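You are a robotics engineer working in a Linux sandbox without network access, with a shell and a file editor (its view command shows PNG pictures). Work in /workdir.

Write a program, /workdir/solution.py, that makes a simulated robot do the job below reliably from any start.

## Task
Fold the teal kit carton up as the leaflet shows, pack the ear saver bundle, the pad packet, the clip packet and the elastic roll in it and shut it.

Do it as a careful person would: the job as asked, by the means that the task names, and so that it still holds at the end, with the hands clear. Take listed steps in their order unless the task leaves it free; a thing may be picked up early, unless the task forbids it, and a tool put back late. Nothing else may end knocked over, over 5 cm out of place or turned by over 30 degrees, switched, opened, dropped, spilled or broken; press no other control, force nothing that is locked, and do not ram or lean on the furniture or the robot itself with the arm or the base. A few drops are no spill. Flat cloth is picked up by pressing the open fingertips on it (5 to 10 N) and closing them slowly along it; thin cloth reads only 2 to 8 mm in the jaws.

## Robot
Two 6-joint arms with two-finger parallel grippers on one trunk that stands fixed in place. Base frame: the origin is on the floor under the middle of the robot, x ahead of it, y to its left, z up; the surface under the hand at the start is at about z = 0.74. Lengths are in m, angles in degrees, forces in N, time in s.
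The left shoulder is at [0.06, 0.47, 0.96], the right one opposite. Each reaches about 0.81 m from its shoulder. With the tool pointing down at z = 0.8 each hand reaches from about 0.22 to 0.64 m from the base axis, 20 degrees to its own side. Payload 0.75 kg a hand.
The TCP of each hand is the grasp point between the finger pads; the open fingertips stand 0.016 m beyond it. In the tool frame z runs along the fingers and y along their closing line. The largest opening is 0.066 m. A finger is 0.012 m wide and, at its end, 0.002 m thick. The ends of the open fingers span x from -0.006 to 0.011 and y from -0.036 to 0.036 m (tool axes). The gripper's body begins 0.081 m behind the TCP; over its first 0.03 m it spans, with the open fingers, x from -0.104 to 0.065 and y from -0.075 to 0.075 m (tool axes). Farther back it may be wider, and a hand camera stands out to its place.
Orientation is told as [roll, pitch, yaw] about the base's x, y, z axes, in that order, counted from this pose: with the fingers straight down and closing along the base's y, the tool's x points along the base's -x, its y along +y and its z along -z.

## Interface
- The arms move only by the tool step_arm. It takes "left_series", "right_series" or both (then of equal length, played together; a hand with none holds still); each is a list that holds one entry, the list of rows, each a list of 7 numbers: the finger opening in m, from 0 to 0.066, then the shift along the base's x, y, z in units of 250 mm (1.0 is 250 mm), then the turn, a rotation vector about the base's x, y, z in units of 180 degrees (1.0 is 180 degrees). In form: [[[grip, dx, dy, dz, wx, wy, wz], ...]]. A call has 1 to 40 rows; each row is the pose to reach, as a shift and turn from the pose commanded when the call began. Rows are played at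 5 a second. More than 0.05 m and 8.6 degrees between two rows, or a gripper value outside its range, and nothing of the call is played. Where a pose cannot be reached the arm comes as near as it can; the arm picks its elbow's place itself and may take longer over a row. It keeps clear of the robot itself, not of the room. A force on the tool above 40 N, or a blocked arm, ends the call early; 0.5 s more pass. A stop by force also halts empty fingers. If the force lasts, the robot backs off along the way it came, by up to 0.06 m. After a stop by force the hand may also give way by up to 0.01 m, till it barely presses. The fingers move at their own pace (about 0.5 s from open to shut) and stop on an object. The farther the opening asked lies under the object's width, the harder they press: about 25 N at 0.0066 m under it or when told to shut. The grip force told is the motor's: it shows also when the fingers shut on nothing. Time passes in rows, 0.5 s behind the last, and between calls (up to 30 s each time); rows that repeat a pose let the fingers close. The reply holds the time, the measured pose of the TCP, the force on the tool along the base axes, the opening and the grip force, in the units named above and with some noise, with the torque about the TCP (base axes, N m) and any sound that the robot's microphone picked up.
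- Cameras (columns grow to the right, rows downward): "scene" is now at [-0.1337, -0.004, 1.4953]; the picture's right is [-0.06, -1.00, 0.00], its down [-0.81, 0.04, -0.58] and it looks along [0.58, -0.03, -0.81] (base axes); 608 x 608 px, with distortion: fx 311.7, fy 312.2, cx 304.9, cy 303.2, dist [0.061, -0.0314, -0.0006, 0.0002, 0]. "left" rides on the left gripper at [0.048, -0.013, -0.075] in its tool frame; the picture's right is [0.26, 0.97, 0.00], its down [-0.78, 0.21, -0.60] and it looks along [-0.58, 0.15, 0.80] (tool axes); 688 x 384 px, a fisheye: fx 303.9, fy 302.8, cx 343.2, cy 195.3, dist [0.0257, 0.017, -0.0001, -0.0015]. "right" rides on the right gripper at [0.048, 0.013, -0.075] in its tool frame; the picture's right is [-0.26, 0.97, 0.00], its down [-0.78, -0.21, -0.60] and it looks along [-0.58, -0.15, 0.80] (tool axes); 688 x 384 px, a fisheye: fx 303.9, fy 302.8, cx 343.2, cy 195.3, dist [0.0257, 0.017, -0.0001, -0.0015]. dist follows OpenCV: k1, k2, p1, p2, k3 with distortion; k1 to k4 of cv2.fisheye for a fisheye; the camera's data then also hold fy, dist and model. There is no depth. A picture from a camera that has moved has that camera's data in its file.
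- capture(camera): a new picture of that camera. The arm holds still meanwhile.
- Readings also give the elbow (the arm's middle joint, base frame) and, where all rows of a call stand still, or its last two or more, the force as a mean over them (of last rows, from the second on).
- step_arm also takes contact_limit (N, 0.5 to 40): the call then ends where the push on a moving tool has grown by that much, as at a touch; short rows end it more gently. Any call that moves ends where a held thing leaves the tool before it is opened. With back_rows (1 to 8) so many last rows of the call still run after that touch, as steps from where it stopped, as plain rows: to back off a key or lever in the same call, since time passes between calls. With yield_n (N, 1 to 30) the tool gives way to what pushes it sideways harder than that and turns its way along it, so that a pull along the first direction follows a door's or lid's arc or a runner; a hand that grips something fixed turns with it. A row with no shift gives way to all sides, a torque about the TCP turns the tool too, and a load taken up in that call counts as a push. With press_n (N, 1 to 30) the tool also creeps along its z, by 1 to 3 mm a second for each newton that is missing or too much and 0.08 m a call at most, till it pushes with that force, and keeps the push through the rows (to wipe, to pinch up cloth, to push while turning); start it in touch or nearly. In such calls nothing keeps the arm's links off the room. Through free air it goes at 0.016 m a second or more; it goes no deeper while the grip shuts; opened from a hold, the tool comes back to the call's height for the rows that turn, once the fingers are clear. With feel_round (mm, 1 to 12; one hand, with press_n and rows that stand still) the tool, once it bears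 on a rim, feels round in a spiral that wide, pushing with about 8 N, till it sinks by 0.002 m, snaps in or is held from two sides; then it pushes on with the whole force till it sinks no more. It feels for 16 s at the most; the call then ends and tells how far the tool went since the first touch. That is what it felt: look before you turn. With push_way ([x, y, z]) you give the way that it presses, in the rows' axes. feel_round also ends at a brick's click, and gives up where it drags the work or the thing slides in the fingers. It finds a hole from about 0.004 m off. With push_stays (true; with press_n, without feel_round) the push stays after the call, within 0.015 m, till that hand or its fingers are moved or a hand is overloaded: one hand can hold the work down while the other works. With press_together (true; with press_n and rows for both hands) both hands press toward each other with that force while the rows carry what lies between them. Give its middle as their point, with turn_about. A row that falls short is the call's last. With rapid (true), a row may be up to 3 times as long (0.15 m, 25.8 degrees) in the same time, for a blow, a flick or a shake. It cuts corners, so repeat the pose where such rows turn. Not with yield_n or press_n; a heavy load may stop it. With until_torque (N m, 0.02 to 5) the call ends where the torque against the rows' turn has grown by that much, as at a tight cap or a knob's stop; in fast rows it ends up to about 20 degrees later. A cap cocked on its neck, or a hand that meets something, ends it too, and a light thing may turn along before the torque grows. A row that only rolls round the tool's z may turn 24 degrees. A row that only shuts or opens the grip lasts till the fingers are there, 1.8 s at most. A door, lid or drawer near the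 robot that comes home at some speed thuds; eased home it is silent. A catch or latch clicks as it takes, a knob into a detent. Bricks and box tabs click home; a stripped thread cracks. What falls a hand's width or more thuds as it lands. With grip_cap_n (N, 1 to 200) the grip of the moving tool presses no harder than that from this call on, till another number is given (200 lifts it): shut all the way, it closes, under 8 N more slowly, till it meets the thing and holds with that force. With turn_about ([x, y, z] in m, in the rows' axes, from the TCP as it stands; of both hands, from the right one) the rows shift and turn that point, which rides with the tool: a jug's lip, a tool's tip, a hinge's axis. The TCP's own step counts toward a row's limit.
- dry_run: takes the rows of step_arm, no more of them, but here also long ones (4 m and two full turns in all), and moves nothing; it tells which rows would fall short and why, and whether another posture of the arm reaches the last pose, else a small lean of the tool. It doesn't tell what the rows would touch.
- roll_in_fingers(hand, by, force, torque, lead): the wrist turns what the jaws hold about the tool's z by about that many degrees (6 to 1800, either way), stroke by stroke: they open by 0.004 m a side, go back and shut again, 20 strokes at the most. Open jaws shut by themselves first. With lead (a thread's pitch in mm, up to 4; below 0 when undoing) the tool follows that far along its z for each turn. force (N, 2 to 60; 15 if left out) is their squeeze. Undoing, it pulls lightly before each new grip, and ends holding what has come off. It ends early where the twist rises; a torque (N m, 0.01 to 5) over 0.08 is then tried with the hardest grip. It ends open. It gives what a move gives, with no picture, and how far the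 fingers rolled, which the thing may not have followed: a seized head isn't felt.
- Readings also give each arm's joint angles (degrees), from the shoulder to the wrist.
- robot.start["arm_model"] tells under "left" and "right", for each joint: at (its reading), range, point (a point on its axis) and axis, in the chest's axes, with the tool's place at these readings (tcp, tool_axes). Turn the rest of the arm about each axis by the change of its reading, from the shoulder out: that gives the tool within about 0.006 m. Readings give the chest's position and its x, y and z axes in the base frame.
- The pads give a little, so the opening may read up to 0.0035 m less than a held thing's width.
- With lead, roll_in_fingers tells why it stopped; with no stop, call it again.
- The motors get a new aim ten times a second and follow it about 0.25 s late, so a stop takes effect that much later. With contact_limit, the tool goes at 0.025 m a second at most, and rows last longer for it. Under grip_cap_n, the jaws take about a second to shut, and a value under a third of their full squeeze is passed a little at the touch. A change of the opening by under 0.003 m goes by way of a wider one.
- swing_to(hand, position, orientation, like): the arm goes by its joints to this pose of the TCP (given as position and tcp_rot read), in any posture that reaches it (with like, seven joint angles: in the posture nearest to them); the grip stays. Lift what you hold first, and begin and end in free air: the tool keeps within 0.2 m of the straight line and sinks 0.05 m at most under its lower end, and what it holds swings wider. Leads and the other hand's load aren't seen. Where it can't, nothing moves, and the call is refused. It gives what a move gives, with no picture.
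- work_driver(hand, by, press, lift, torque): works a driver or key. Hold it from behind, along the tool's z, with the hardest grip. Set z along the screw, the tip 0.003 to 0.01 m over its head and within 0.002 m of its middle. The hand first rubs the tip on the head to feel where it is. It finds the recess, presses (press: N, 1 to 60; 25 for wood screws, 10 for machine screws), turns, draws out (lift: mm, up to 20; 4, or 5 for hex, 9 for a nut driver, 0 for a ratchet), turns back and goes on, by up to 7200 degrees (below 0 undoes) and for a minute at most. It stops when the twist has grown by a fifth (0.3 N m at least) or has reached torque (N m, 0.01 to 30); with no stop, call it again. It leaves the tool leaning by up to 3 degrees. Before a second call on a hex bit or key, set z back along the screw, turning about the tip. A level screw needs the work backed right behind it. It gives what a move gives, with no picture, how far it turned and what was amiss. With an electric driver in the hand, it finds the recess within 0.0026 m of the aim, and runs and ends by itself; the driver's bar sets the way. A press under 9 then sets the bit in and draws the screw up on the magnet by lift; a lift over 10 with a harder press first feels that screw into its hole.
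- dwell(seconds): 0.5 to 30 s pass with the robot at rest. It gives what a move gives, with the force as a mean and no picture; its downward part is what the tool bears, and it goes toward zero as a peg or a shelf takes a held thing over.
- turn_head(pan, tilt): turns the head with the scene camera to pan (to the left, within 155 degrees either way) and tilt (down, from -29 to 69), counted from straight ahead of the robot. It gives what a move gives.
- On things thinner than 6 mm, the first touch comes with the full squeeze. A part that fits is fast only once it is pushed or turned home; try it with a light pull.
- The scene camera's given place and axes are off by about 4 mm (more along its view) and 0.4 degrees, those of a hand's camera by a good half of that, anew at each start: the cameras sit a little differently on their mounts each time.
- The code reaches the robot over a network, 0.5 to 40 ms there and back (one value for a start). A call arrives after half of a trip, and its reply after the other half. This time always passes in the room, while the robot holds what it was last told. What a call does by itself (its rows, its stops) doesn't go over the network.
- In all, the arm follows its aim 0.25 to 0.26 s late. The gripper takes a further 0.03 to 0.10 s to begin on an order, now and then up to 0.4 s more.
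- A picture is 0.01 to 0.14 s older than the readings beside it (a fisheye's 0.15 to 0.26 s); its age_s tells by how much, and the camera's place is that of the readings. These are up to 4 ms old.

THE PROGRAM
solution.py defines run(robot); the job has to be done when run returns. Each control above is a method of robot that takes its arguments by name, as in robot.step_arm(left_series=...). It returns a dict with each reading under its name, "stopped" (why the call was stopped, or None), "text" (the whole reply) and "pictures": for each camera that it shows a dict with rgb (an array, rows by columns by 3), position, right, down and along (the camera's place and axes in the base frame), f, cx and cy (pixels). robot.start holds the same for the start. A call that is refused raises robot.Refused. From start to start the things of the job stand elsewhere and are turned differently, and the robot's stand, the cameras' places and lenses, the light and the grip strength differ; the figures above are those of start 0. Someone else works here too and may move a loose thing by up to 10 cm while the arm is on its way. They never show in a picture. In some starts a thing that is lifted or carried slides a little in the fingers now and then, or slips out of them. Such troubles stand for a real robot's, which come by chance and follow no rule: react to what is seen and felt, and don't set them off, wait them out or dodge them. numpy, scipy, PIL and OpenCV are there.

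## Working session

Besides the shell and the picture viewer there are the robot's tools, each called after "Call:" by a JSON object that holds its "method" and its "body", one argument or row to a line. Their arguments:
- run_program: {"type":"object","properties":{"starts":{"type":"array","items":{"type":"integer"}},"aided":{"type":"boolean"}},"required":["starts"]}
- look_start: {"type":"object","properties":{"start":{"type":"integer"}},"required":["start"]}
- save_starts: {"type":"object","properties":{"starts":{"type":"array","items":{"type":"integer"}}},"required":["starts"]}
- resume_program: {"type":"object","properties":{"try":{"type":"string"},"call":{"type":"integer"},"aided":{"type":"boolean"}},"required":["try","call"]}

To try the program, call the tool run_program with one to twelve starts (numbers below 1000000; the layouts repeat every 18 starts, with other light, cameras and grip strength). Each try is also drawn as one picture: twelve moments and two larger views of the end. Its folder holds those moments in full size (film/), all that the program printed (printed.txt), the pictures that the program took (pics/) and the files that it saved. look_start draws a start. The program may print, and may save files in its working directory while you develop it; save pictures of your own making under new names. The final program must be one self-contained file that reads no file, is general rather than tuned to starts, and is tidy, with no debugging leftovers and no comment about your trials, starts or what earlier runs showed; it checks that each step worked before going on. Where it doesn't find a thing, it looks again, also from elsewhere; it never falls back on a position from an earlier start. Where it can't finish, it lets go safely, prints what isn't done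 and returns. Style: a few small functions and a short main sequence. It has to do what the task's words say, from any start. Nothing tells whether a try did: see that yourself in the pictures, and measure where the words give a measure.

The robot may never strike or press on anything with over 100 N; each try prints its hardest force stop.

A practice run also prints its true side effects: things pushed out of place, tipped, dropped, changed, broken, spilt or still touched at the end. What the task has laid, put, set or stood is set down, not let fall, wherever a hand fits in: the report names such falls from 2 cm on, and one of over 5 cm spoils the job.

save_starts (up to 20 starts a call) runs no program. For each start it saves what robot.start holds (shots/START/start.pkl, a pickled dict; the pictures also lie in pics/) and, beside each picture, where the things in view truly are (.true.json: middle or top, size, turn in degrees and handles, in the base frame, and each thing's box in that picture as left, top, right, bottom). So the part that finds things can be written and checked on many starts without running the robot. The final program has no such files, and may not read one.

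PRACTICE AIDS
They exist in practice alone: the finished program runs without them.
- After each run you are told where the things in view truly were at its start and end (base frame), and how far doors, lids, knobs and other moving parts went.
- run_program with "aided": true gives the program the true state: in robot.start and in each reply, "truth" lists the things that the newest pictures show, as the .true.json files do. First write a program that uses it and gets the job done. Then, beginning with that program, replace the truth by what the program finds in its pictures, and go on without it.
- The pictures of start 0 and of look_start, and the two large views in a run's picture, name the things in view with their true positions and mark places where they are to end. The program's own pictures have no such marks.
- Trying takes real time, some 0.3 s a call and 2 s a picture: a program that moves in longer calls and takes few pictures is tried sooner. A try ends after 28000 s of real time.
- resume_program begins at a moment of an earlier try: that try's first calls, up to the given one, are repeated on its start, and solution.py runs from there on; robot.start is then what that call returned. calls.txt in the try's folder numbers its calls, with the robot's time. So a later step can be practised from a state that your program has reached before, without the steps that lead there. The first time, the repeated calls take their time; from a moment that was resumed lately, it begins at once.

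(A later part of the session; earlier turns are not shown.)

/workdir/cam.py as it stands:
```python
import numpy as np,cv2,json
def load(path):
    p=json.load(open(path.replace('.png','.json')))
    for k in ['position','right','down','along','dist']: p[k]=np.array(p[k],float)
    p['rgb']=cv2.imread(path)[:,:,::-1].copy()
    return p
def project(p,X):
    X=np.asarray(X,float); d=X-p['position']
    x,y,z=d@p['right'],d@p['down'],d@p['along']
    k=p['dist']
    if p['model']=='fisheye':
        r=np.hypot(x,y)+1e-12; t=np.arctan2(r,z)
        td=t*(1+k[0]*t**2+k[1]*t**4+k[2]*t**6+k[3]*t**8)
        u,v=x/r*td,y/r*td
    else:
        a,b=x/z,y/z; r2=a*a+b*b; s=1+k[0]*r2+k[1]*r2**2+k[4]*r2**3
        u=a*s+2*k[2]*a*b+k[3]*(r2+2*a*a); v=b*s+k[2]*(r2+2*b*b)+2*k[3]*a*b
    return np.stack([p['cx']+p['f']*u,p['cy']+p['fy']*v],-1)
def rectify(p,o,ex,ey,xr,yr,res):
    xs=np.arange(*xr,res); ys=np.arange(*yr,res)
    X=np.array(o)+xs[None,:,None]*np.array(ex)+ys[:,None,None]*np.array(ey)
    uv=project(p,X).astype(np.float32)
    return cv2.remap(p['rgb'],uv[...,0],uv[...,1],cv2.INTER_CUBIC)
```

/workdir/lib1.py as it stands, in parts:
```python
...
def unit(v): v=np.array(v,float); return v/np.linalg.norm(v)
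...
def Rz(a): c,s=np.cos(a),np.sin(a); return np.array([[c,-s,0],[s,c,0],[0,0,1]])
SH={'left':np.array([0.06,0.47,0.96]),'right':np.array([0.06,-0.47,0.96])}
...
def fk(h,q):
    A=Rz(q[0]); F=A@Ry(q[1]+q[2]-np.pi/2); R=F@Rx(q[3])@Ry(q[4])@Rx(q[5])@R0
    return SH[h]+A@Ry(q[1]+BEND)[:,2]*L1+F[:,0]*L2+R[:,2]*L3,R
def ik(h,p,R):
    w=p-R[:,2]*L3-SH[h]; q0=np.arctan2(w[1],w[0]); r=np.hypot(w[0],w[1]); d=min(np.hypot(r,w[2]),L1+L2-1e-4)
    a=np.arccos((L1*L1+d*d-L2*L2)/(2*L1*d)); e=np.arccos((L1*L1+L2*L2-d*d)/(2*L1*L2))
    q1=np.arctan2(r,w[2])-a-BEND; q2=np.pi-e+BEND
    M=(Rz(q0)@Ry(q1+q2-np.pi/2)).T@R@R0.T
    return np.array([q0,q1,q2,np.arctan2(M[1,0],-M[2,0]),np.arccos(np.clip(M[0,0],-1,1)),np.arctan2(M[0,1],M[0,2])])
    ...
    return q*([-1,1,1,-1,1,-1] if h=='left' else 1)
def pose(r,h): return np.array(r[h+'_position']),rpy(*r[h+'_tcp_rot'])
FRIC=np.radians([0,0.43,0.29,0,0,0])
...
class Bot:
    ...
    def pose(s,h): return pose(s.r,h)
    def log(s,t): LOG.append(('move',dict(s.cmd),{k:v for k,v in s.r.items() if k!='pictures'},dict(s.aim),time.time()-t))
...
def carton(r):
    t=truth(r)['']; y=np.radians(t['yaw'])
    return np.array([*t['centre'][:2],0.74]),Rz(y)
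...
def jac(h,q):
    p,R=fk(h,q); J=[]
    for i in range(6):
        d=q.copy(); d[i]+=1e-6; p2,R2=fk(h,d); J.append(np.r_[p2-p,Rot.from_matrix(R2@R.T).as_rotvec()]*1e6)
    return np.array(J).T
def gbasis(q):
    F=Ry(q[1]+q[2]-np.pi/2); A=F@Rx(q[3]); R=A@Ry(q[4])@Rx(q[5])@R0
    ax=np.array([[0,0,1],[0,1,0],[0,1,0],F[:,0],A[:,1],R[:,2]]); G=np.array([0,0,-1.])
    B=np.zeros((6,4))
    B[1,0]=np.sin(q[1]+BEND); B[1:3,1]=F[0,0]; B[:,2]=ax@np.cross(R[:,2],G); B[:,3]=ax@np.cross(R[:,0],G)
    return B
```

```bash
cd /workdir; cat > t.py <<'E'
from lib1 import *
import glob
np.set_printoptions(suppress=True,linewidth=200,precision=2)
for f in sorted(glob.glob('runs/008*/log.pkl')):
  st,L=pickle.load(open(f,'rb'))
  M=[l for l in L if l[0]=='move'][2:]
  for h in SH:
    E=[];T=[];B=[]
    for l in M:
        q=ik(h,*pose(l[2],h)); qc=ik(h,*l[1][h])
        E.append(q-qc); T.append(jac(h,q).T@np.r_[l[2][h+'_contact_force'],l[2][h+'_moment']]); B.append(gbasis(q))
    E,T,B=map(np.array,(E,T,B))
    A=np.concatenate([np.einsum('ni,ij->nij',E,np.eye(6)),-B],2).reshape(-1,10)
    x=np.linalg.lstsq(A,T.ravel(),rcond=None)[0]
    print(f,h,x,(A@x-T.ravel()).reshape(-1,6).std(0))
    if h=='right' and '25' in f:
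        for e,t,bb in zip(E,T,B): print(np.degrees(e),t,(bb@x[6:])[1:5])
E
python3 t.py
```

```text
runs/008_start2/log.pkl left [113.5  101.33 259.7   12.66   2.13   3.21   0.75   1.48   0.2    0.11] [0.64 1.39 1.85 0.26 1.59 0.07]
runs/008_start2/log.pkl right [ 18.83  93.27 241.17  -2.07 -29.94   4.28   0.56   1.17  -0.13   0.1 ] [0.62 1.89 2.41 0.35 1.95 0.07]
runs/008_start25/log.pkl left [ 68.99  92.56 235.45   8.96 -72.94   3.83  -0.11   1.74  -0.34  -0.01] [0.7  1.81 2.5  0.31 1.92 0.07]
runs/008_start25/log.pkl right [ 48.51  95.33 326.48   9.59   9.65   6.68  -0.37   2.15  -0.02   0.1 ] [0.62 1.77 1.95 0.33 1.88 0.07]
[ 0.11  0.6  -0.47  0.13  0.37  0.13] [ 0.15 -1.59 -2.49  0.25 -0.49  0.1 ] [ 1.54  1.59 -0.   -0.1 ]
[ 0.07 -0.09 -0.17 -0.25 -0.11  0.16] [-0.26 -1.38 -1.77 -0.11 -0.55  0.01] [ 1.36  1.44 -0.01 -0.1 ]
[0.06 1.72 0.5  0.15 0.28 0.27] [0.19 2.47 2.44 0.24 0.48 0.06] [ 1.48  1.54 -0.   -0.1 ]
[-0.27  0.01  0.56  0.38  0.05 -0.01] [-0.2   1.19  4.79  0.2   2.13  0.1 ] [ 1.51  1.58  0.01 -0.1 ]
[ 0.22  1.84 -0.26 -0.13  0.22 -0.1 ] [ 0.12 -0.1  -4.35 -0.07 -2.44 -0.05] [ 1.5   1.56  0.   -0.1 ]
[-0.48 -0.25 -0.18 -0.3  -0.32 -0.45] [-0.35 -1.26 -1.48 -0.39 -0.47 -0.09] [ 1.37  1.44 -0.01 -0.1 ]
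[0.31 1.62 0.54 0.15 0.23 0.32] [0.25 2.32 2.26 0.31 0.46 0.11] [ 1.48  1.55 -0.   -0.1 ]
[0.22 1.59 0.4  0.02 0.21 0.41] [0.24 2.08 1.58 0.31 0.11 0.09] [ 1.49  1.55 -0.   -0.1 ]
[-0.16 -0.11  1.04 -0.29 -0.32  0.06] [ 0.51  1.05  4.59 -0.73  2.37 -0.06] [ 1.43  1.64  0.02 -0.09]
[-0.32  0.2  -0.28 -0.37 -0.07  0.09] [-0.48 -2.02 -2.26  0.12 -0.82 -0.11] [ 1.28  1.51  0.01 -0.08]
[ 0.34  2.12  0.9  -0.11  0.06  0.41] [0.74 3.23 1.98 0.01 0.17 0.08] [ 1.37  1.6   0.02 -0.09]
[-0.34  0.13  0.86  0.3  -0.35  0.06] [ 0.7   1.35  5.17 -0.43  2.72  0.05] [ 1.41  1.65  0.03 -0.08]
[ 0.23  2.3  -0.11 -0.22  0.04 -0.08] [-0.76 -0.02 -4.9   0.43 -3.07 -0.02] [ 1.39  1.62  0.02 -0.09]
[ 0.01  0.22 -0.2  -0.43 -0.58 -0.07] [-0.43 -1.92 -1.9   0.13 -0.59 -0.08] [ 1.27  1.51  0.01 -0.08]
[ 0.33  1.99  0.93 -0.01  0.17  0.48] [ 0.46  3.18  2.36 -0.15  0.39  0.09] [ 1.38  1.6   0.02 -0.09]
[ 0.26  1.92  0.77 -0.05  0.07  0.5 ] [ 0.16  3.02  1.61 -0.15 -0.01  0.08] [ 1.38  1.61  0.02 -0.09]
[ 0.19  0.5   0.54  0.1   0.07 -0.12] [ 0.43  2.41  6.4   0.27  4.14 -0.  ] [ 1.63  1.92  0.   -0.1 ]
[-0.25  0.38 -0.23 -0.08 -0.04 -0.06] [-0.16 -2.41 -2.16 -0.15 -0.85 -0.08] [ 1.54  1.84 -0.01 -0.1 ]
[ 0.17  2.67  0.85  0.12 -0.03  0.16] [ 0.34  2.72  0.44  0.23 -0.7   0.02] [ 1.59  1.89 -0.   -0.1 ]
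[-0.08  0.39  0.82  0.07 -0.2   0.43] [-0.6   1.69  5.61  0.12  3.97  0.07] [ 1.62  1.92  0.01 -0.1 ]
[ 0.2   2.64  0.15 -0.32 -0.09  0.02] [ 0.26 -1.26 -6.29 -0.04 -4.6  -0.08] [ 1.6  1.9  0.  -0.1]
[-0.25  0.04  0.08 -0.28 -0.4  -0.42] [-0.58 -2.48 -2.04 -0.33 -0.75 -0.07] [ 1.54  1.84 -0.01 -0.1 ]
[0.08 2.91 0.18 0.11 0.51 0.06] [ 0.67  2.28 -0.36  0.37 -1.19  0.05] [ 1.59  1.9  -0.   -0.1 ]
[0.08 2.75 0.13 0.01 0.32 0.1 ] [ 0.25  0.93 -2.3   0.22 -2.25  0.04] [ 1.6  1.9 -0.  -0.1]
[-0.08  0.31  0.12  0.03  0.31  0.14] [-0.67 -2.96 -2.04 -0.42 -0.13  0.06] [ 1.52  1.81 -0.02 -0.07]
[-0.19  0.33 -0.05 -0.21 -0.17 -0.11] [ 0.09 -2.8  -2.32 -0.55 -0.76 -0.08] [ 1.37  1.68 -0.03 -0.07]
[0.2  2.82 0.8  0.3  0.47 0.16] [0.13 4.8  3.02 0.76 0.58 0.11] [ 1.45  1.76 -0.02 -0.07]
[-0.2   0.27  1.03  0.17 -0.16  0.28] [-2.56  0.9   4.86  0.46  3.2  -0.05] [ 1.49  1.8  -0.01 -0.07]
[ 0.2   2.76  0.29 -0.57  0.07  0.32] [ 1.36  2.47 -1.86 -0.16 -2.19 -0.09] [ 1.46  1.77 -0.02 -0.07]
[-0.13 -0.01  0.35 -0.03 -0.46 -0.14] [ 0.64 -2.91 -2.59 -0.55 -1.06 -0.12] [ 1.37  1.68 -0.03 -0.07]
[ 0.43  2.91  0.87 -0.02  0.47  0.78] [-0.42  4.48  3.03  0.7   0.82  0.13] [ 1.44  1.75 -0.02 -0.07]
[ 0.35  2.77  0.72 -0.03  0.37  0.63] [0.56 4.37 2.6  0.76 0.42 0.12] [ 1.45  1.76 -0.02 -0.07]
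[ 0.09  0.4   0.81  0.52  0.49 -0.62] [ 0.7   0.31  4.43 -0.    2.62 -0.04] [ 1.53  1.84  0.   -0.09]
[-0.18  0.38  0.09  0.06 -0.26 -0.39] [-0.08 -2.58 -2.3  -0.1  -1.13 -0.09] [ 1.39  1.72 -0.01 -0.1 ]
[ 0.17  3.09  0.77  0.08  0.34 -0.29] [0.1  5.45 3.65 0.08 1.48 0.06] [ 1.47  1.8   0.   -0.09]
[-0.16  0.46  0.77  0.53  0.01 -0.22] [-0.61  0.46  4.63  0.03  2.52  0.05] [ 1.51  1.84  0.01 -0.09]
[ 0.1   2.88  0.25  0.28  0.07 -0.53] [ 0.9   1.87 -3.75 -0.01 -2.11 -0.07] [ 1.48  1.81  0.   -0.09]
[ 0.07  0.48 -0.23 -1.09 -0.17  1.11] [-0.64 -3.57 -2.81  0.06 -1.23  0.1 ] [ 1.4   1.73 -0.01 -0.09]
[ 0.27  2.73  1.23 -0.36  0.23  0.83] [-0.2   4.36  2.86  0.08  1.26  0.08] [ 1.47  1.79 -0.   -0.09]
[ 0.27  2.62  1.04 -1.18  0.14  1.34] [-0.61  4.09  2.47  0.04  1.04  0.08] [ 1.47  1.8  -0.   -0.09]
```

```bash
cd /workdir; cat > t.py <<'E'
from lib1 import *
import glob
from scipy.optimize import least_squares
np.set_printoptions(suppress=True,linewidth=200,precision=2)
AE=[];AS=[];AB=[];AJ=[]
for f in sorted(glob.glob('runs/008*/log.pkl')):
  st,L=pickle.load(open(f,'rb'))
  M=[l for l in L if l[0]=='move'][1:]
  for h in SH:
    E=[];S=[];B=[]
    for l0,l in zip(M,M[1:]):
        q=ik(h,*pose(l[2],h)); qc=ik(h,*l[1][h]); d=qc-ik(h,*l0[1][h])
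        if abs(np.abs(np.degrees(d))-3.5).max()>0.1: continue
        E.append(np.degrees(q-qc)); S.append(np.sign(d)); B.append(gbasis(q)); AJ.append(jac(h,q)[:3])
    E,S,B=map(np.array,(E,S,B)); AE+=list(E); AS+=list(S); AB+=list(B)
    print(f,h,E.mean(0),(E*-S).mean(0))
E,S,B,J=map(np.array,(AE,AS,AB,AJ)); Rs=[]
for j in range(6):
    if j in(1,2):
        f=lambda x:(B[:,j,:3]@x[:3])*(1-S[:,j]*x[3])-S[:,j]*x[4]-E[:,j]
        x=least_squares(f,[1,1,0.1,0.5,0.1]).x
    else:
        f=lambda x:B[:,j,2]*x[0]-S[:,j]*x[1]-E[:,j]
        x=least_squares(f,[0,0.1]).x
    print(j,x,f(x).std()); Rs.append(f(x))
print((np.einsum('nij,nj->ni',J,np.radians(np.array(Rs).T))*1000).std(0))
E
python3 t.py
```

```text
runs/008_start2/log.pkl left [-0.02  1.4   0.37 -0.04 -0.02  0.07] [0.15 1.17 0.37 0.13 0.23 0.22]
runs/008_start2/log.pkl right [-0.01  1.39  0.31 -0.06  0.03  0.08] [0.15 1.17 0.53 0.07 0.28 0.28]
runs/008_start25/log.pkl left [ 0.01  1.35  0.36 -0.03 -0.01  0.04] [0.13 1.11 0.49 0.16 0.2  0.12]
runs/008_start25/log.pkl right [ 0.02  1.33  0.37 -0.07 -0.01  0.1 ] [0.2  1.14 0.4  0.19 0.21 0.15]
0 [0.   0.16] 0.11500384069555815
1 [1.03 0.78 0.12 0.42 0.57] 0.14918593316354575
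2 [1.   0.38 0.21 0.09 0.4 ] 0.2635553913947008
3 [0.19 0.14] 0.3060081811286942
4 [0.13 0.23] 0.2167407694667061
5 [0.   0.19] 0.35435531137209597
[0.76 0.79 0.84]
```

```bash
cd /workdir; cat > vis0.py <<'E'
from lib1 import *
from cam import project
import cv2
from scipy import ndimage as ndi
from scipy.spatial import cKDTree
from scipy.optimize import least_squares
HALF=np.array([(34,-213.5),(35,-216),(69,-216),(70,-213.5),(91.5,-213.5),(91.5,-154.5),(96,-154.5),(96,-101),(98,-101),(98,-156.5),(138,-156.5),(148.3,-136),(148.3,-98.3),(150,-98.3),(150,98.3),(148.3,98.3),(148.3,136),(138,156.5),(98,156.5),(98,101),(96,101),(96,155),(92,155),(92,159),(104,164),(116,174),(127,189),(135,206),(135,325),(96,339),(94,347),(88,347.5),(76,391)])/1000
def outline(H=HALF): return np.vstack([H,H[::-1]*[-1,1]])
def samples(P,step=0.002):
    X=[];N=[];I=[]
    for i,(a,b) in enumerate(zip(P,np.roll(P,-1,0))):
        n=max(1,int(np.linalg.norm(b-a)/step)); t=(np.arange(n)+.5)/n; d=unit(b-a)
        X+=list(a+t[:,None]*(b-a)); N+=[[d[1],-d[0]]]*n; I+=[(i,x) for x in t]
    return np.array(X),np.array(N),np.array(I)
def edges(pic):
    im=cv2.GaussianBlur(pic['rgb'].astype(np.float32),(0,0),0.7)
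    t=(im[...,1]+im[...,2])/2-im[...,0]; s=im.sum(2)
    m=(t/(s+30)>0.09)&(t>12)
    gx,gy=[ndi.gaussian_filter(t,1.2,order=o) for o in ((0,1),(1,0))]
    v,u=np.nonzero(m&~ndi.binary_erosion(m,border_value=1))
    n=-np.stack([gx[v,u],gy[v,u]],1); n/=np.linalg.norm(n,axis=1,keepdims=True)+1e-9
    k=np.arange(-4,4.01,0.5); P=np.stack([u,v],1)[:,None]+k[None,:,None]*n[:,None]
    pr=ndi.map_coordinates(t,[P[...,1],P[...,0]],order=1); br=ndi.map_coordinates(im[...,0],[P[:,-1,1],P[:,-1,0]],order=1)
    hi,lo=pr[:,:3].mean(1),pr[:,-3:].mean(1)
    ok=(hi>20)&(lo<-15)&(br>60)
    d=np.clip((pr-lo[:,None])/(hi-lo+1e-6)[:,None],0,1).sum(1)*0.5-4.25
    return (np.stack([u,v],1)+n*d[:,None])[ok],n[ok]
def moved(pic,x):
    R=Rot.from_rotvec(x[3:]).as_matrix()
    return dict(pic,position=pic['position']+x[:3],**{k:R@pic[k] for k in('right','down','along')})
def fitcam(pic,o,C,H=HALF,x=None,zs=(0.0,0.003),scales=(30,20,12,8,5,3,2,1.5,1,1)):
    E,En=edges(pic); X,N,I=samples(outline(H)); x=np.zeros(6) if x is None else x
    Nw=N@C[:,:2].T; Xw=o+X@C[:,:2].T
    face=((pic['position']-Xw)*Nw).sum(1)>0; Xw[:,2]+=np.where(face,*zs)
    Tw=np.cross(UP,Nw)
    for sc in scales:
        p=moved(pic,x); uv=project(p,Xw); t=project(p,Xw+Tw*1e-4)-uv; n=np.stack([-t[:,1],t[:,0]],1); n/=np.linalg.norm(n,axis=1,keepdims=True)
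        d,j=cKDTree(np.c_[uv,n*(8+2*sc)]).query(np.c_[E,En*(8+2*sc)]); ok=d<3*sc+5; j=j[ok]
        f=lambda x:((project(moved(pic,x),Xw[j])-E[ok])*n[j]).sum(1)
        x=least_squares(lambda x:np.r_[f(x),x[:3]/0.01*sc,x[3:]/0.1*sc],x,loss='cauchy',f_scale=sc*0.6,x_scale=[1,1,1,5,5,5],max_nfev=6).x
    r=f(x)
    px=((project(moved(pic,x),Xw[j]+Nw[j]*1e-3)-project(moved(pic,x),Xw[j]))*n[j]).sum(1)
    return x,r,I[j],px,face[j],len(E)
def overlay(pic,o,C,H=HALF):
    X,N,I=samples(outline(H)); uv=project(pic,o+X@C[:,:2].T+[0,0,0.003]); im=pic['rgb'][:,:,::-1].copy()
    for u,v in uv:
        if 0<=u<im.shape[1]-1 and 0<=v<im.shape[0]-1: im[int(v+.5),int(u+.5)]=(0,0,255)
    return im
E
cat > t.py <<'E'
from vis0 import *
np.set_printoptions(suppress=True,linewidth=200,precision=1)
st,L=pickle.load(open('runs/007_start7/log.pkl','rb'))
o,C=carton(st); ims=[]; A=[]
for l in L:
    if l[0]=='pic':
        pic=l[2]['pictures'][l[1]]
        x,r,I,px,face,ne=fitcam(pic,o,C)
        print(l[1],x[:3]*1000,np.degrees(x[3:]),len(r),ne,np.median(abs(r)).round(2))
        if l[1]!='scene': ims.append(overlay(moved(pic,x),o,C)); A.append(np.c_[I,-r/px,face,px])
A=np.vstack(A); n=len(HALF); P=outline()
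for i in range(2*n):
    a=A[A[:,0]==i]
    if len(a)>15: print(i,P[i]*1000,P[(i+1)%(2*n)]*1000,len(a),[np.median(a[m,2]).round(2).item() if m.sum()>3 else None for m in (a[:,1]<.5,a[:,1]>.5,a[:,3]==0,a[:,3]==1)])
cv2.imwrite('pics/a.png',np.vstack([np.hstack(ims[i:i+2]) for i in (0,2,14,16)]))
E
python3 t.py
```

```text
scene [-13.3  -0.1  -7.1] [-0.3 -0.5 -0.5] 355 389 0.15
right [-0.1  3.8  3.6] [-1.6 -2.1  2. ] 736 791 0.21
right [-4.9  2.6 -3.2] [-1.2 -2.3  1.9] 197 234 0.07
right [-4.7  2.2  2. ] [-0.3 -2.1  2.2] 595 712 0.12
right [-3.4  5.   1.4] [-0.6 -2.6  2.2] 603 633 0.16
right [-5.1  8.7  3.1] [-0.4 -3.   2.2] 650 709 0.23
right [1.  0.8 2.7] [-0.8 -1.7  2.6] 887 903 0.28
right [-6.2  4.7 -0.5] [-0.7 -2.5  2.2] 911 915 0.23
right [-3.3  4.1  1.6] [-0.5 -2.4  2.4] 601 622 0.13
right [-8.   6.6  0. ] [-0.3 -2.3  2.8] 713 728 0.14
right [-4.8 11.4  0.1] [-0.6 -2.5  2.2] 491 499 0.26
right [-3.7  3.3  2. ] [-0.3 -1.7  2.5] 869 885 0.24
right [ 0.2 -0.9 -2.1] [-0.7 -0.8  1.6] 727 727 0.15
right [-9.6  9.3 -0. ] [-1.8 -3.8  1.7] 530 545 0.19
right [0.7 2.8 2.3] [-0.6 -1.7  2.1] 745 757 0.47
left [1.3 5.6 2.8] [0.3 2.3 0.1] 726 789 0.25
left [ 3.3 10.3  1.6] [ 0.5  1.9 -0.1] 583 585 0.12
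left [2.4 1.6 9.3] [0.6 2.9 0.4] 745 840 0.27
left [ 7.4 -0.9  9.8] [ 0.7  2.8 -0.6] 604 845 0.46
left [3.1 4.8 5.2] [0.6 2.8 0.3] 739 830 0.42
left [1.8 2.4 9.2] [ 0.6  2.2 -0.3] 815 916 0.3
left [2.3 2.7 7.6] [-0.2  1.7 -0.6] 910 910 0.22
left [4.3 5.6 3.2] [1.  1.4 0.5] 536 663 0.19
left [3.6 6.8 4.1] [ 0.1  1.4 -0.5] 754 822 0.15
left [3.6 3.6 4.3] [-0.4  1.4 -0.4] 636 759 0.09
left [2.1 2.8 3.9] [0.4 1.1 0. ] 654 764 0.3
left [2.2 6.8 3.9] [-0.3  1.6 -0.3] 522 577 0.15
left [11.9  0.3 12.7] [-0.7  2.6 -0.7] 801 1005 0.38
left [ 4.5 -4.5  8.3] [1.4 2.5 0.9] 546 647 0.24
0 [  34.  -213.5] [  35. -216.] 17 [None, None, -1.01, None]
1 [  35. -216.] [  69. -216.] 552 [0.06, 0.15, 0.1, None]
3 [  70.  -213.5] [  91.5 -213.5] 319 [-0.22, -0.37, -0.29, None]
4 [  91.5 -213.5] [  91.5 -154.5] 812 [-0.41, 1.21, 0.66, 0.42]
5 [  91.5 -154.5] [  96.  -154.5] 68 [0.23, 0.39, 0.8, -0.13]
8 [  98. -101.] [  98.  -156.5] 30 [None, -2.18, -2.02, -2.29]
9 [  98.  -156.5] [ 138.  -156.5] 664 [0.79, 0.18, 1.16, 0.14]
10 [ 138.  -156.5] [ 148.3 -136. ] 271 [0.46, 0.38, 0.44, None]
11 [ 148.3 -136. ] [148.3 -98.3] 564 [-0.01, -0.12, -0.07, -0.08]
13 [150.  -98.3] [150.   98.3] 2840 [-0.01, -0.04, -0.03, 0.0]
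15 [148.3  98.3] [148.3 136. ] 397 [-0.17, -0.16, -0.16, -0.45]
16 [148.3 136. ] [138.  156.5] 162 [0.16, 0.1, 0.13, None]
17 [138.  156.5] [ 98.  156.5] 420 [-0.09, -0.07, -0.12, 0.01]
18 [ 98.  156.5] [ 98. 101.] 547 [-1.91, -1.87, -1.79, -2.27]
20 [ 96. 101.] [ 96. 155.] 571 [0.0, 0.04, 0.1, 0.0]
21 [ 96. 155.] [ 92. 155.] 29 [-1.68, -1.25, -1.69, -1.15]
22 [ 92. 155.] [ 92. 159.] 48 [0.46, 0.47, 0.5, 0.45]
23 [ 92. 159.] [104. 164.] 120 [-0.73, -0.05, 0.12, -0.6]
24 [104. 164.] [116. 174.] 146 [-0.15, -0.49, 0.83, -0.37]
25 [116. 174.] [127. 189.] 137 [-0.6, -1.29, None, -0.85]
26 [127. 189.] [135. 206.] 92 [-0.92, -0.35, None, -0.67]
28 [135. 325.] [ 96. 339.] 24 [None, 0.31, 0.2, None]
31 [ 88.  347.5] [ 76. 391.] 28 [-0.32, -0.94, -0.48, None]
32 [ 76. 391.] [-76. 391.] 668 [0.45, -0.1, 0.22, None]
33 [-76. 391.] [-88.  347.5] 93 [0.07, -0.29, -0.14, None]
36 [-96. 339.] [-135.  325.] 239 [-1.53, -1.21, -1.41, None]
37 [-135.  325.] [-135.  206.] 792 [1.33, 1.68, 1.61, None]
38 [-135.  206.] [-127.  189.] 166 [-0.15, -0.49, -0.39, -0.41]
39 [-127.  189.] [-116.  174.] 187 [-0.59, -0.33, -0.43, -0.51]
40 [-116.  174.] [-104.  164.] 143 [-0.37, -0.02, 0.04, -1.58]
41 [-104.  164.] [-92. 159.] 95 [-0.14, -0.25, -0.01, -2.06]
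42 [-92. 159.] [-92. 155.] 55 [0.26, 0.16, 0.21, None]
43 [-92. 155.] [-96. 155.] 42 [-0.88, -0.75, -0.81, -0.59]
47 [-98.  156.5] [-138.   156.5] 432 [0.42, 0.25, 0.33, 0.27]
48 [-138.   156.5] [-148.3  136. ] 338 [0.19, 0.25, 0.23, None]
49 [-148.3  136. ] [-148.3   98.3] 532 [-0.4, -0.57, -0.51, None]
51 [-150.    98.3] [-150.   -98.3] 3047 [-0.1, -0.07, -0.08, None]
53 [-148.3  -98.3] [-148.3 -136. ] 328 [-0.35, -0.09, -0.23, None]
54 [-148.3 -136. ] [-138.  -156.5] 228 [1.13, 1.11, 1.14, None]
55 [-138.  -156.5] [ -98.  -156.5] 353 [1.57, 1.4, 1.54, 1.46]
59 [ -96.  -154.5] [ -91.5 -154.5] 31 [1.11, 2.54, 1.67, None]
60 [ -91.5 -154.5] [ -91.5 -213.5] 556 [1.99, 0.68, 1.32, None]
61 [ -91.5 -213.5] [ -70.  -213.5] 197 [-0.36, -0.13, -0.23, None]
62 [ -70.  -213.5] [ -69. -216.] 18 [None, None, 0.77, None]
63 [ -69. -216.] [ -35. -216.] 369 [0.21, 0.03, 0.14, None]
65 [ -34.  -213.5] [  34.  -213.5] 955 [-0.21, -0.24, -0.22, None]
```

View /workdir/pics/a.png

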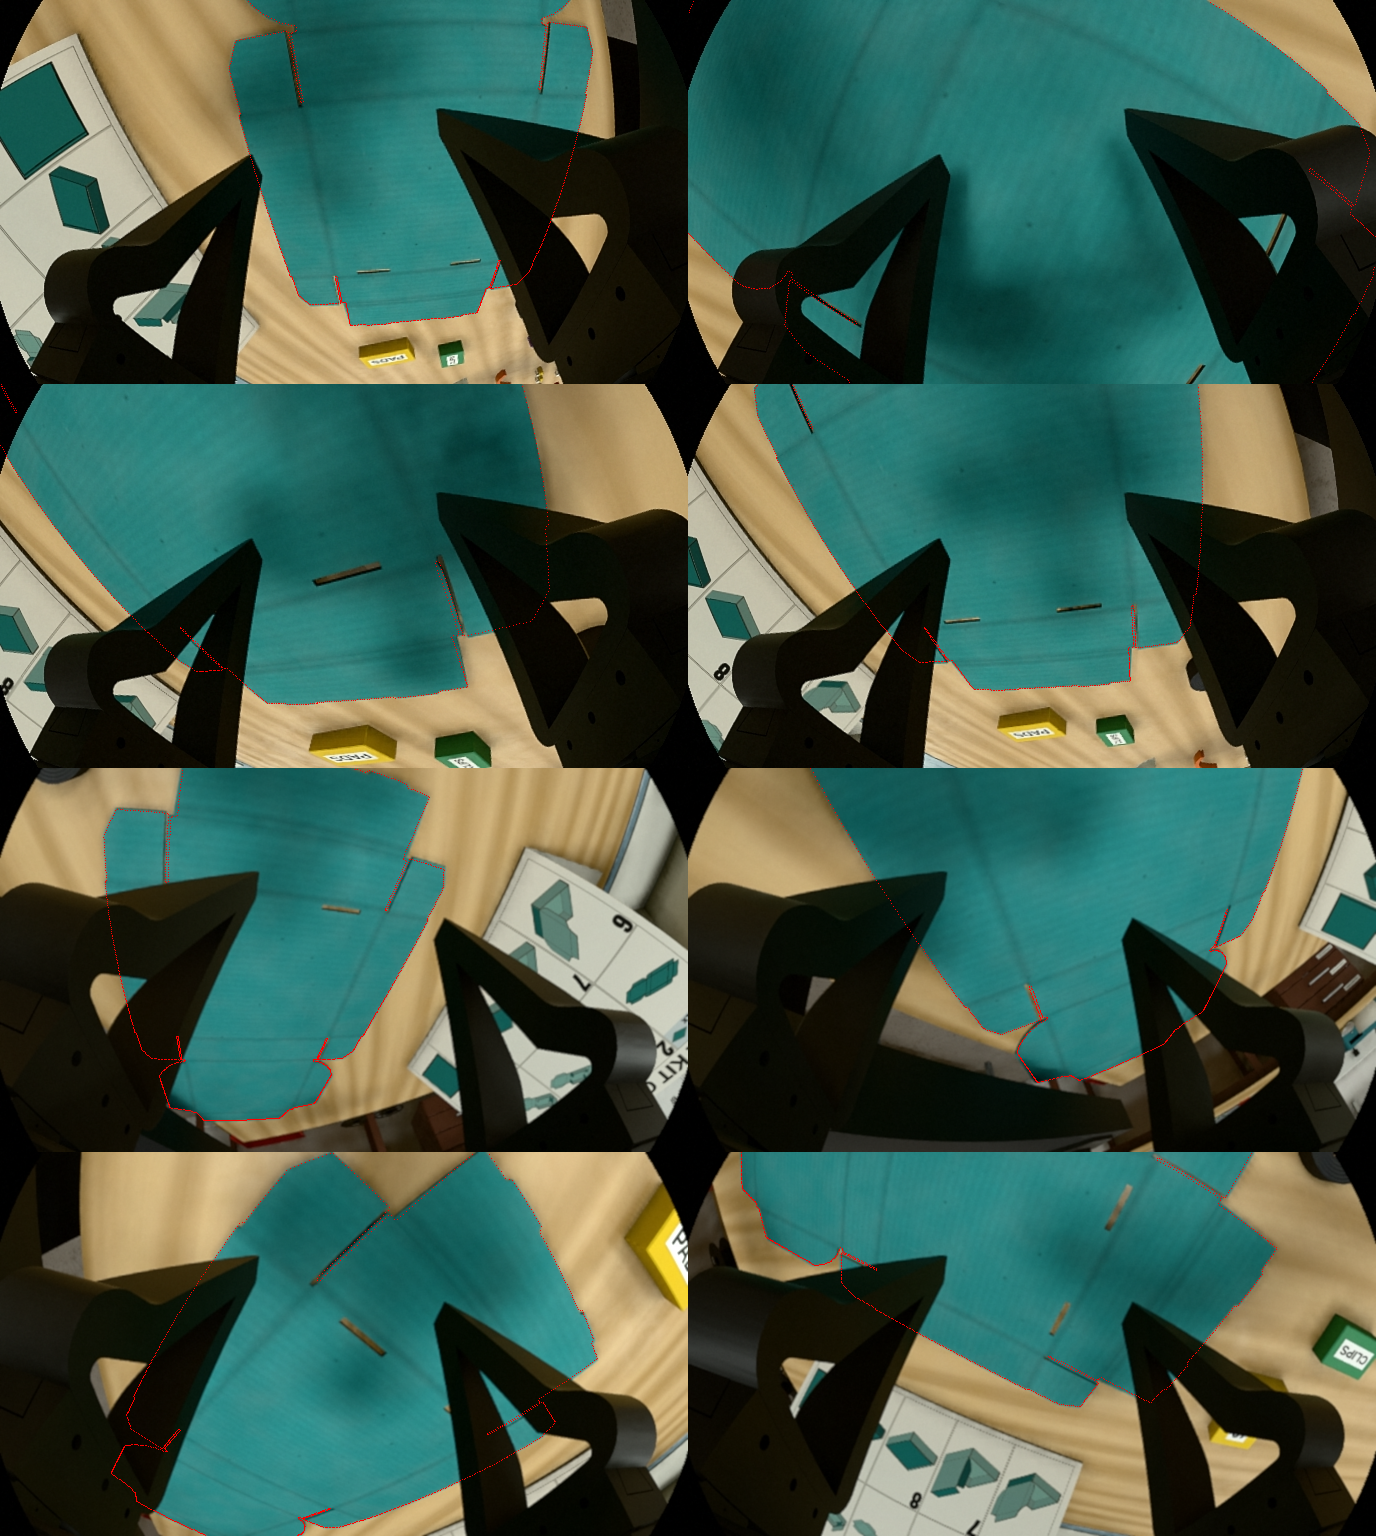

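```bash
cd /workdir; cat > t.py <<'E'
from vis0 import *
from cam import load
import glob,json
np.set_printoptions(suppress=True,linewidth=200,precision=1)
st,L=pickle.load(open('runs/007_start7/log.pkl','rb'))
o,C=carton(st)
V=[(l[2]['pictures'][l[1]],o,C) for l in L if l[0]=='pic' and l[1]!='scene']
for f in sorted(glob.glob('runs/004_start3/pics/0*_right.png'))[-3:]: V.append((load(f),np.array([0.389,-0.296,0.74]),Rz(np.radians(169))))
for s in (0,1,2,3,5,8,11,12,13,14,15):
    t=[t for t in json.load(open(f'shots/{s}/pics/000_scene.true.json'))['things'] if t['name']=='teal kit carton'][0]
    V.append((load(f'shots/{s}/pics/000_right.png'),np.array([*t['centre'][:2],0.74]),Rz(np.radians(t['yaw']))))
H=np.array([(34,-213.3),(36,-216),(68,-216),(70,-213.3),(91,-213.3),(94,-154.5),(96.5,-154.5),(96.5,-101),(100,-101),(100,-157),(138,-157),(148.2,-137),(148.2,-98.3),(150,-98.3),(150,98.3),(148.2,98.3),(148.2,137),(138,157),(100,157),(100,101),(96.5,101),(96.5,154.5),(92,154.5),(92,159),(104,164),(116,174.5),(127,190),(136,207),(136,324),(96,338),(94,347),(88,347.5),(76,391)])/1000
n=len(H); xs=[None]*len(V)
for it in range(4):
    P=outline(H); rows=[];rhs=[]; med=[]
    for k,(pic,o,C) in enumerate(V):
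        xs[k],r,I,px,face,ne=fitcam(pic,o,C,H,xs[k],scales=(30,20,12,8,5,3,2,1.5,1,1) if it==0 else (1.5,1,0.7)); med.append(np.median(abs(r)))
        for ri,(i,t),p in zip(r,I,px):
            i=int(i); d=unit(P[(i+1)%(2*n)]-P[i]); N=np.array([d[1],-d[0]]); a=np.zeros((n,2))
            for j,w in ((i,1-t),((i+1)%(2*n),t)):
                if j<n: a[j]+=w*N
                else: a[2*n-1-j]+=w*N*[-1,1]
            w=1/np.sqrt(1+(ri/0.5)**2); rows.append(a.ravel()*p*w); rhs.append(-ri*w)
    A=np.vstack([rows,np.eye(2*n)*1.5]); d=np.linalg.lstsq(A,np.r_[rhs,np.zeros(2*n)],rcond=None)[0]
    H=H+d.reshape(n,2)/1000*1.3; print(np.mean(med))
print((H*1000).round(1).tolist())
pickle.dump((H,xs),open('H.pkl','wb'))
# arm model
np.set_printoptions(precision=2)
PL=[l for l in L if l[0]=='pic' and l[1]!='scene']
for h in SH:
    D=[(ik(h,*pose(l[3],h)),l[2]['pictures'][h],x) for l,x in zip(PL,xs) if l[1]==h]
    for q,pic,x in D:
        p,R=fk(h,q); pt=pic['position']+x[:3]+Rot.from_rotvec(x[3:]).apply(p-pic['position']); Rt=Rot.from_rotvec(x[3:]).as_matrix()@R
        print(h,np.degrees(q).round(),np.degrees(ik(h,pt,Rt)-q),(pt-p)*1000)
E
python3 t.py
```

```text
0.19336393237811023
0.13644723067203357
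0.11939668125083043
0.11317103612383665
[[36.1, -213.0], [38.1, -216.0], [69.0, -215.9], [71.0, -213.0], [91.1, -212.7], [94.2, -155.4], [97.0, -155.4], [96.8, -100.6], [100.7, -100.6], [100.9, -157.9], [138.4, -157.8], [148.2, -138.2], [148.1, -98.1], [150.0, -98.1], [149.6, 98.3], [147.7, 98.3], [147.7, 137.9], [137.7, 157.3], [100.4, 157.2], [100.3, 99.6], [96.5, 99.6], [96.5, 154.2], [92.9, 154.6], [92.7, 160.7], [103.7, 164.2], [116.0, 175.0], [126.5, 190.2], [136.9, 210.5], [136.6, 322.5], [94.6, 339.3], [90.6, 345.6], [86.9, 347.8], [75.0, 391.3]]
left [-51.  37.  67.   9.  59.  56.] [ 0.84 -0.67  0.53 -1.96  1.32  1.66] [-2.12  7.01  1.51]
left [-64.  44.  73.  -1.  42.  78.] [ 0.99 -1.04  1.41 -2.4   0.93  2.18] [0.29 9.24 1.34]
left [-56.  43.  73.  -0.  64.  28.] [ 0.73 -0.44 -0.03 -1.86  1.8   1.39] [-2.23  4.4   4.25]
left [-53.  45.  54. -11.  68. -34.] [ 0.78  0.73 -2.4  -1.58  3.27  1.1 ] [0.9  2.57 5.27]
left [-53.  35.  77.  10.  58.  48.] [ 0.84 -0.65  0.46 -2.01  1.38  1.75] [-2.39  6.79  1.94]
left [-56.  38.  74. -10.  62.  13.] [ 0.7  -0.39 -0.3  -1.57  2.18  1.2 ] [-1.65  4.37  5.28]
left [-57.  37.  72. -23.  67.  -1.] [ 0.71 -0.39 -0.08 -1.43  1.58  1.27] [-0.43  3.34  5.57]
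left [-67.  36.  84.  10.  44. -84.] [ 0.83 -0.32 -0.3  -1.68  2.02  1.52] [2.22 6.36 2.22]
left [-65.  48.  63. -15.  50. -23.] [ 0.87 -0.64  0.61 -1.81  1.2   1.75] [1.51 5.62 3.07]
left [-58.  41.  84. -28.  44. -27.] [ 0.97 -0.35 -0.02 -1.72  1.67  1.69] [1.71 3.39 4.47]
left [-55.  34.  83. -21.  36. -52.] [ 0.87 -0.06 -1.06 -1.11  2.72  0.71] [2.26 3.39 4.37]
left [-61.  47.  65. -14.  59.  19.] [ 0.92 -0.7   0.44 -1.89  1.52  1.65] [0.31 5.44 5.2 ]
left [-40.  55.  56. -43.  82.  -4.] [ 0.93  0.59 -2.13 -1.4   2.83  0.52] [4.23 2.15 9.66]
left [-64.  51.  58.   4.  62. -47.] [ 0.71  0.22 -1.22 -1.62  2.45  1.25] [0.9  3.84 2.92]
right [ 33.  17. 101.   1.  63. -41.] [ 1.33 -0.58  0.29 -2.76 -0.7   0.66] [0.77 1.49 2.73]
right [40. 49. 72. 20. 87. 20.] [ 0.68 -0.59  0.79 -2.23 -1.01 -0.39] [ 0.24 -2.7  -1.61]
right [ 60.  48.  68. -10.  65.  12.] [ 1.26 -0.78  1.06 -2.41 -1.05  0.27] [-3.25  3.36  3.49]
right [54. 26. 96. -5. 58. -8.] [ 1.41 -0.61  0.53 -2.72 -0.98  0.61] [-1.37  3.64  3.09]
right [ 62.  30.  84. -21.  75. -36.] [ 1.6  -0.18 -0.07 -2.74 -0.59  0.67] [-0.97  7.32  4.54]
right [ 41.   9. 123.   0.  47.  -7.] [ 1.48 -0.64  0.35 -2.82 -0.75  0.68] [0.21 2.18 2.49]
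right [ 50.  19. 110.   7.  45.  66.] [ 1.93 -0.42  0.29 -3.23 -1.11  1.55] [-3.17  4.87  1.42]
right [ 52.  14. 118.  -1.  37. -27.] [ 1.35 -0.75  0.73 -2.77 -1.1   0.77] [-2.5   2.68  2.73]
right [ 56.  15. 118. -18.  32.  82.] [ 2.25 -0.28  0.4  -4.11 -0.83  2.51] [-6.13  8.43  2.62]
right [ 59.  25. 101. -27.  70.  38.] [ 1.8   0.29 -0.95 -2.11  0.25  0.68] [-0.36 10.77  4.23]
right [ 47.  21. 115.   9.  47.  49.] [ 1.79 -0.48  0.22 -2.77 -0.85  1.08] [-2.12  3.88  1.55]
right [38. 26. 99. 43. 66. 20.] [ 0.71 -0.47  0.67 -1.85 -0.99 -0.52] [-2.87 -2.39 -3.52]
right [41. 28. 91. -0. 81. -5.] [ 1.54 -0.47  0.23 -2.57 -0.81  0.85] [0.72 2.73 1.67]
right [ 50.  22. 103.   3.  65.  -3.] [ 1.43 -0.42  0.19 -2.59 -0.79  0.6 ] [0.33 2.52 1.51]
```

```bash
cd /workdir; python3 - <<'E'
import re
s=open('vis0.py').read()
s=re.sub(r'HALF=.*',"HALF=np.array([(36,-213),(38,-216),(69,-216),(71,-213),(91,-213),(94.2,-155),(96.7,-155),(96.7,-100),(100.6,-100),(100.6,-157.6),(138,-157.6),(148,-138),(148,-98.2),(149.8,-98.2),(149.8,98.2),(148,98.2),(148,138),(138,157.6),(100.6,157.6),(100.6,100),(96.6,100),(96.6,154.5),(92.8,154.5),(92.8,160.5),(103.7,164.2),(116,175),(126.5,190),(136.8,210.5),(136.8,322.5),(95,339),(91,346),(87,347.8),(75,391.3)])/1000",s)
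s=s.replace("    r=f(x)\n","    r=f(x); fitcam.last=(Xw[j],E[ok],n[j])\n")
open('vis0.py','w').write(s)
E
cat > t.py <<'E'
from vis0 import *
import sys
np.set_printoptions(suppress=True,linewidth=200,precision=2)
st,L=pickle.load(open(sys.argv[1],'rb'))
o,C=carton(st)
for h in SH:
    D=[]
    for l in L:
        if l[0]=='pic' and l[1]==h:
            pic=l[2]['pictures'][h]; x,r,*_=fitcam(pic,o,C); p,R=pose(l[3],h)
            Rc=np.stack([pic[k] for k in('right','down','along')],1)
            m=abs(r)<0.6
            D.append((ik(h,p,R),pic,[a[m] for a in fitcam.last],R.T@(pic['position']-p),R.T@Rc,np.std(r[m]),x))
    print(np.array([d[3] for d in D]).mean(0)*1000,np.array([d[3] for d in D]).std(0)*1000)
    print('free',np.array([d[5] for d in D]))
    def cam(x,d):
        q=d[0]; B=gbasis(q); tau=B@[2.0,2.5,0.5,-0.1]
        p,R=fk(h,q+np.radians(x[:6]+x[12:18]*tau/[1,4,3,.5,.5,.1]+x[18:24]*np.tanh(tau/0.03)))
        p=o+Rz(np.radians(x[27]))@(p-o)+x[24:27]/1000; R=Rz(np.radians(x[27]))@R
        Rc=R@Rot.from_rotvec(x[9:12],degrees=True).as_matrix()@d[4]
        return dict(d[1],position=p+R@(d[3]+x[6:9]/1000),right=Rc[:,0],down=Rc[:,1],along=Rc[:,2])
    res=lambda x:[((project(cam(x,d),d[2][0])-d[2][1])*d[2][2]).sum(1) for d in D]
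    for name,sg in [('off',[2]*6+[2]*3+[.3]*3+[1e-4]*12+[.5,.5,.1,.3]),('flex',[2]*6+[2]*3+[.3]*3+[1]*6+[1e-4]*6+[.5,.5,.1,.3]),('play',[2]*6+[2]*3+[.3]*3+[1]*12+[.5,.5,.1,.3])]:
        x=least_squares(lambda x:np.concatenate(res(x)+[x/sg]),np.zeros(28)).x
        print(name,np.array([r.std() for r in res(x)])); print('   ',x[:6],x[6:12],x[12:18],x[18:24],x[24:])
E
python3 t.py runs/007_start7/log.pkl
```

```text
[ 47.   -12.31 -75.75] [0.54 0.7  0.21]
free [0.18 0.16 0.22 0.23 0.17 0.23 0.23 0.18 0.19 0.19 0.22 0.15 0.24 0.19]
off [0.41 0.49 0.5  0.37 0.25 0.88 0.36 0.26 0.28 0.64 0.41 0.66 0.54 0.35]
    [ 0.84 -0.27  0.21 -1.79  1.38  1.02] [-0.33 -1.79 -2.75 -0.08 -0.14  0.3 ] [-0. -0. -0.  0.  0. -0.] [ 0. -0.  0.  0.  0. -0.] [ 0.15 -0.09 -0.85 -0.36]
flex [0.33 0.45 0.48 0.35 0.23 0.83 0.28 0.22 0.39 0.44 0.37 0.68 0.5  0.37]
    [ 0.85 -0.56  0.69 -1.78  1.39  1.2 ] [-0.61 -1.88 -1.53 -0.05 -0.13  0.05] [-0.    0.17 -0.54  0.28  0.34 -0.28] [ 0. -0.  0. -0. -0.  0.] [ 0.15 -0.08 -0.45 -0.34]
play [0.33 0.47 0.44 0.38 0.22 0.83 0.27 0.24 0.37 0.44 0.43 0.63 0.47 0.34]
    [ 0.85 -0.55  0.68 -1.78  1.35  1.18] [-0.68 -1.82 -1.19 -0.05 -0.12  0.08] [ 0.    0.22 -0.61  0.43  0.45 -1.07] [ 0.   -0.14  0.17 -0.04 -0.04  0.35] [ 0.21 -0.21 -0.36 -0.34]
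[ 48.31  12.66 -75.44] [0.22 0.27 0.21]
free [0.2  0.12 0.15 0.16 0.19 0.23 0.23 0.15 0.19 0.18 0.23 0.17 0.19 0.21]
off [0.39 0.27 0.5  0.24 0.3  0.67 0.39 0.33 0.32 0.36 0.31 0.29 0.45 0.28]
    [ 1.36  0.71 -0.78 -2.74 -0.84 -0.11] [ 2.35 -0.49 -3.67 -0.05 -0.13  0.13] [ 0.  0. -0. -0.  0.  0.] [ 0.  0. -0. -0.  0.  0.] [-2.14 -1.96  0.13 -0.6 ]
flex [0.38 0.31 0.48 0.25 0.29 0.69 0.38 0.31 0.32 0.36 0.31 0.25 0.45 0.26]
    [ 1.35  0.71 -0.71 -2.74 -0.84 -0.1 ] [ 2.38 -0.42 -4.   -0.05 -0.12  0.13] [-0.    0.03 -0.14 -0.12 -0.02  0.01] [-0.  0. -0. -0.  0.  0.] [-2.21 -2.03 -0.08 -0.59]
play [0.33 0.38 0.43 0.2  0.3  0.67 0.39 0.32 0.29 0.36 0.32 0.27 0.48 0.25]
    [ 1.36  0.64 -0.67 -2.74 -0.79 -0.07] [ 2.41 -0.57 -3.95 -0.07 -0.12  0.11] [-0.   -0.   -0.11  0.07 -0.17 -0.46] [ 0.    0.16 -0.17 -0.05  0.04  0.25] [-2.39 -2.24 -0.06 -0.58]
```

```bash
cd /workdir; cat > t.py <<'E'
from vis0 import *
np.set_printoptions(suppress=True,linewidth=200,precision=2)
ims=[]
for s in range(8):
    st=pickle.load(open(f'shots/{s}/start.pkl','rb'))
    for h in SH:
        pic=st['pictures'][h]; p,R=pose(st,h); Rc=np.stack([pic[k] for k in('right','down','along')],1)
        print(s,h,R.T@(pic['position']-p)*1000,Rot.from_matrix(R.T@Rc).as_euler('xyz',degrees=True),pic['f'],pic['cx'],pic['cy'],st[h+'_width'])
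        if s<4:
            im=cv2.resize(((pic['rgb'][:,:,::-1]/255.)**0.5*255).astype('uint8')[70:210,180:520],None,fx=2.3,fy=2.3,interpolation=cv2.INTER_CUBIC)
            for y in(-.033,.033,-.035,.035):
                for x in(-.006,.006):
                    u=(project(pic,p+R@[x,y,0.016])-[180,70]+.5)*2.3; cv2.circle(im,tuple(u.astype(int)),1,(0,0,255),-1)
            ims.append(im)
cv2.imwrite('pics/a.png',np.vstack([np.hstack(ims[i:i+2]) for i in range(0,8,2)]))
E
python3 t.py
```

```text
0 left [ 47.54 -11.49 -75.91] [-36.69   0.    75.09] 303.9 343.2 195.3 0.066
0 right [ 47.17  12.12 -75.46] [-36.76   0.05 104.79] 303.9 343.2 195.3 0.066
1 left [ 48.38 -11.19 -75.97] [-36.7    0.07  75.09] 303.9 343.2 195.3 0.066
1 right [ 46.91  11.89 -75.54] [-36.63   0.05 104.73] 303.9 343.2 195.3 0.066
2 left [ 47.   -12.74 -75.74] [-36.62  -0.03  75.09] 303.9 343.2 195.3 0.066
2 right [ 47.88  12.17 -75.33] [-36.65  -0.06 104.76] 303.9 343.2 195.3 0.066
3 left [ 46.47 -12.79 -75.96] [-36.75   0.14  75.11] 303.9 343.2 195.3 0.066
3 right [ 48.34  12.35 -75.6 ] [-36.66   0.1  104.82] 303.9 343.2 195.3 0.066
4 left [ 47.63 -13.94 -75.99] [-36.62  -0.05  75.22] 303.9 343.2 195.3 0.0661
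4 right [ 48.47  13.16 -75.74] [-36.65  -0.08 104.84] 303.9 343.2 195.3 0.0661
5 left [ 47.16 -13.06 -75.08] [-36.64   0.01  75.22] 303.9 343.2 195.3 0.0659
5 right [ 48.07  12.09 -75.47] [-36.58   0.04 104.86] 303.9 343.2 195.3 0.0659
6 left [ 47.1  -12.64 -75.76] [-36.69   0.06  75.34] 303.9 343.2 195.3 0.0659
6 right [ 47.91  12.09 -75.6 ] [-36.6    0.   104.97] 303.9 343.2 195.3 0.0659
7 left [ 46.77 -12.45 -76.  ] [-36.64   0.    75.22] 303.9 343.2 195.3 0.066
7 right [ 48.53  11.85 -75.34] [-36.58   0.06 104.91] 303.9 343.2 195.3 0.066
```

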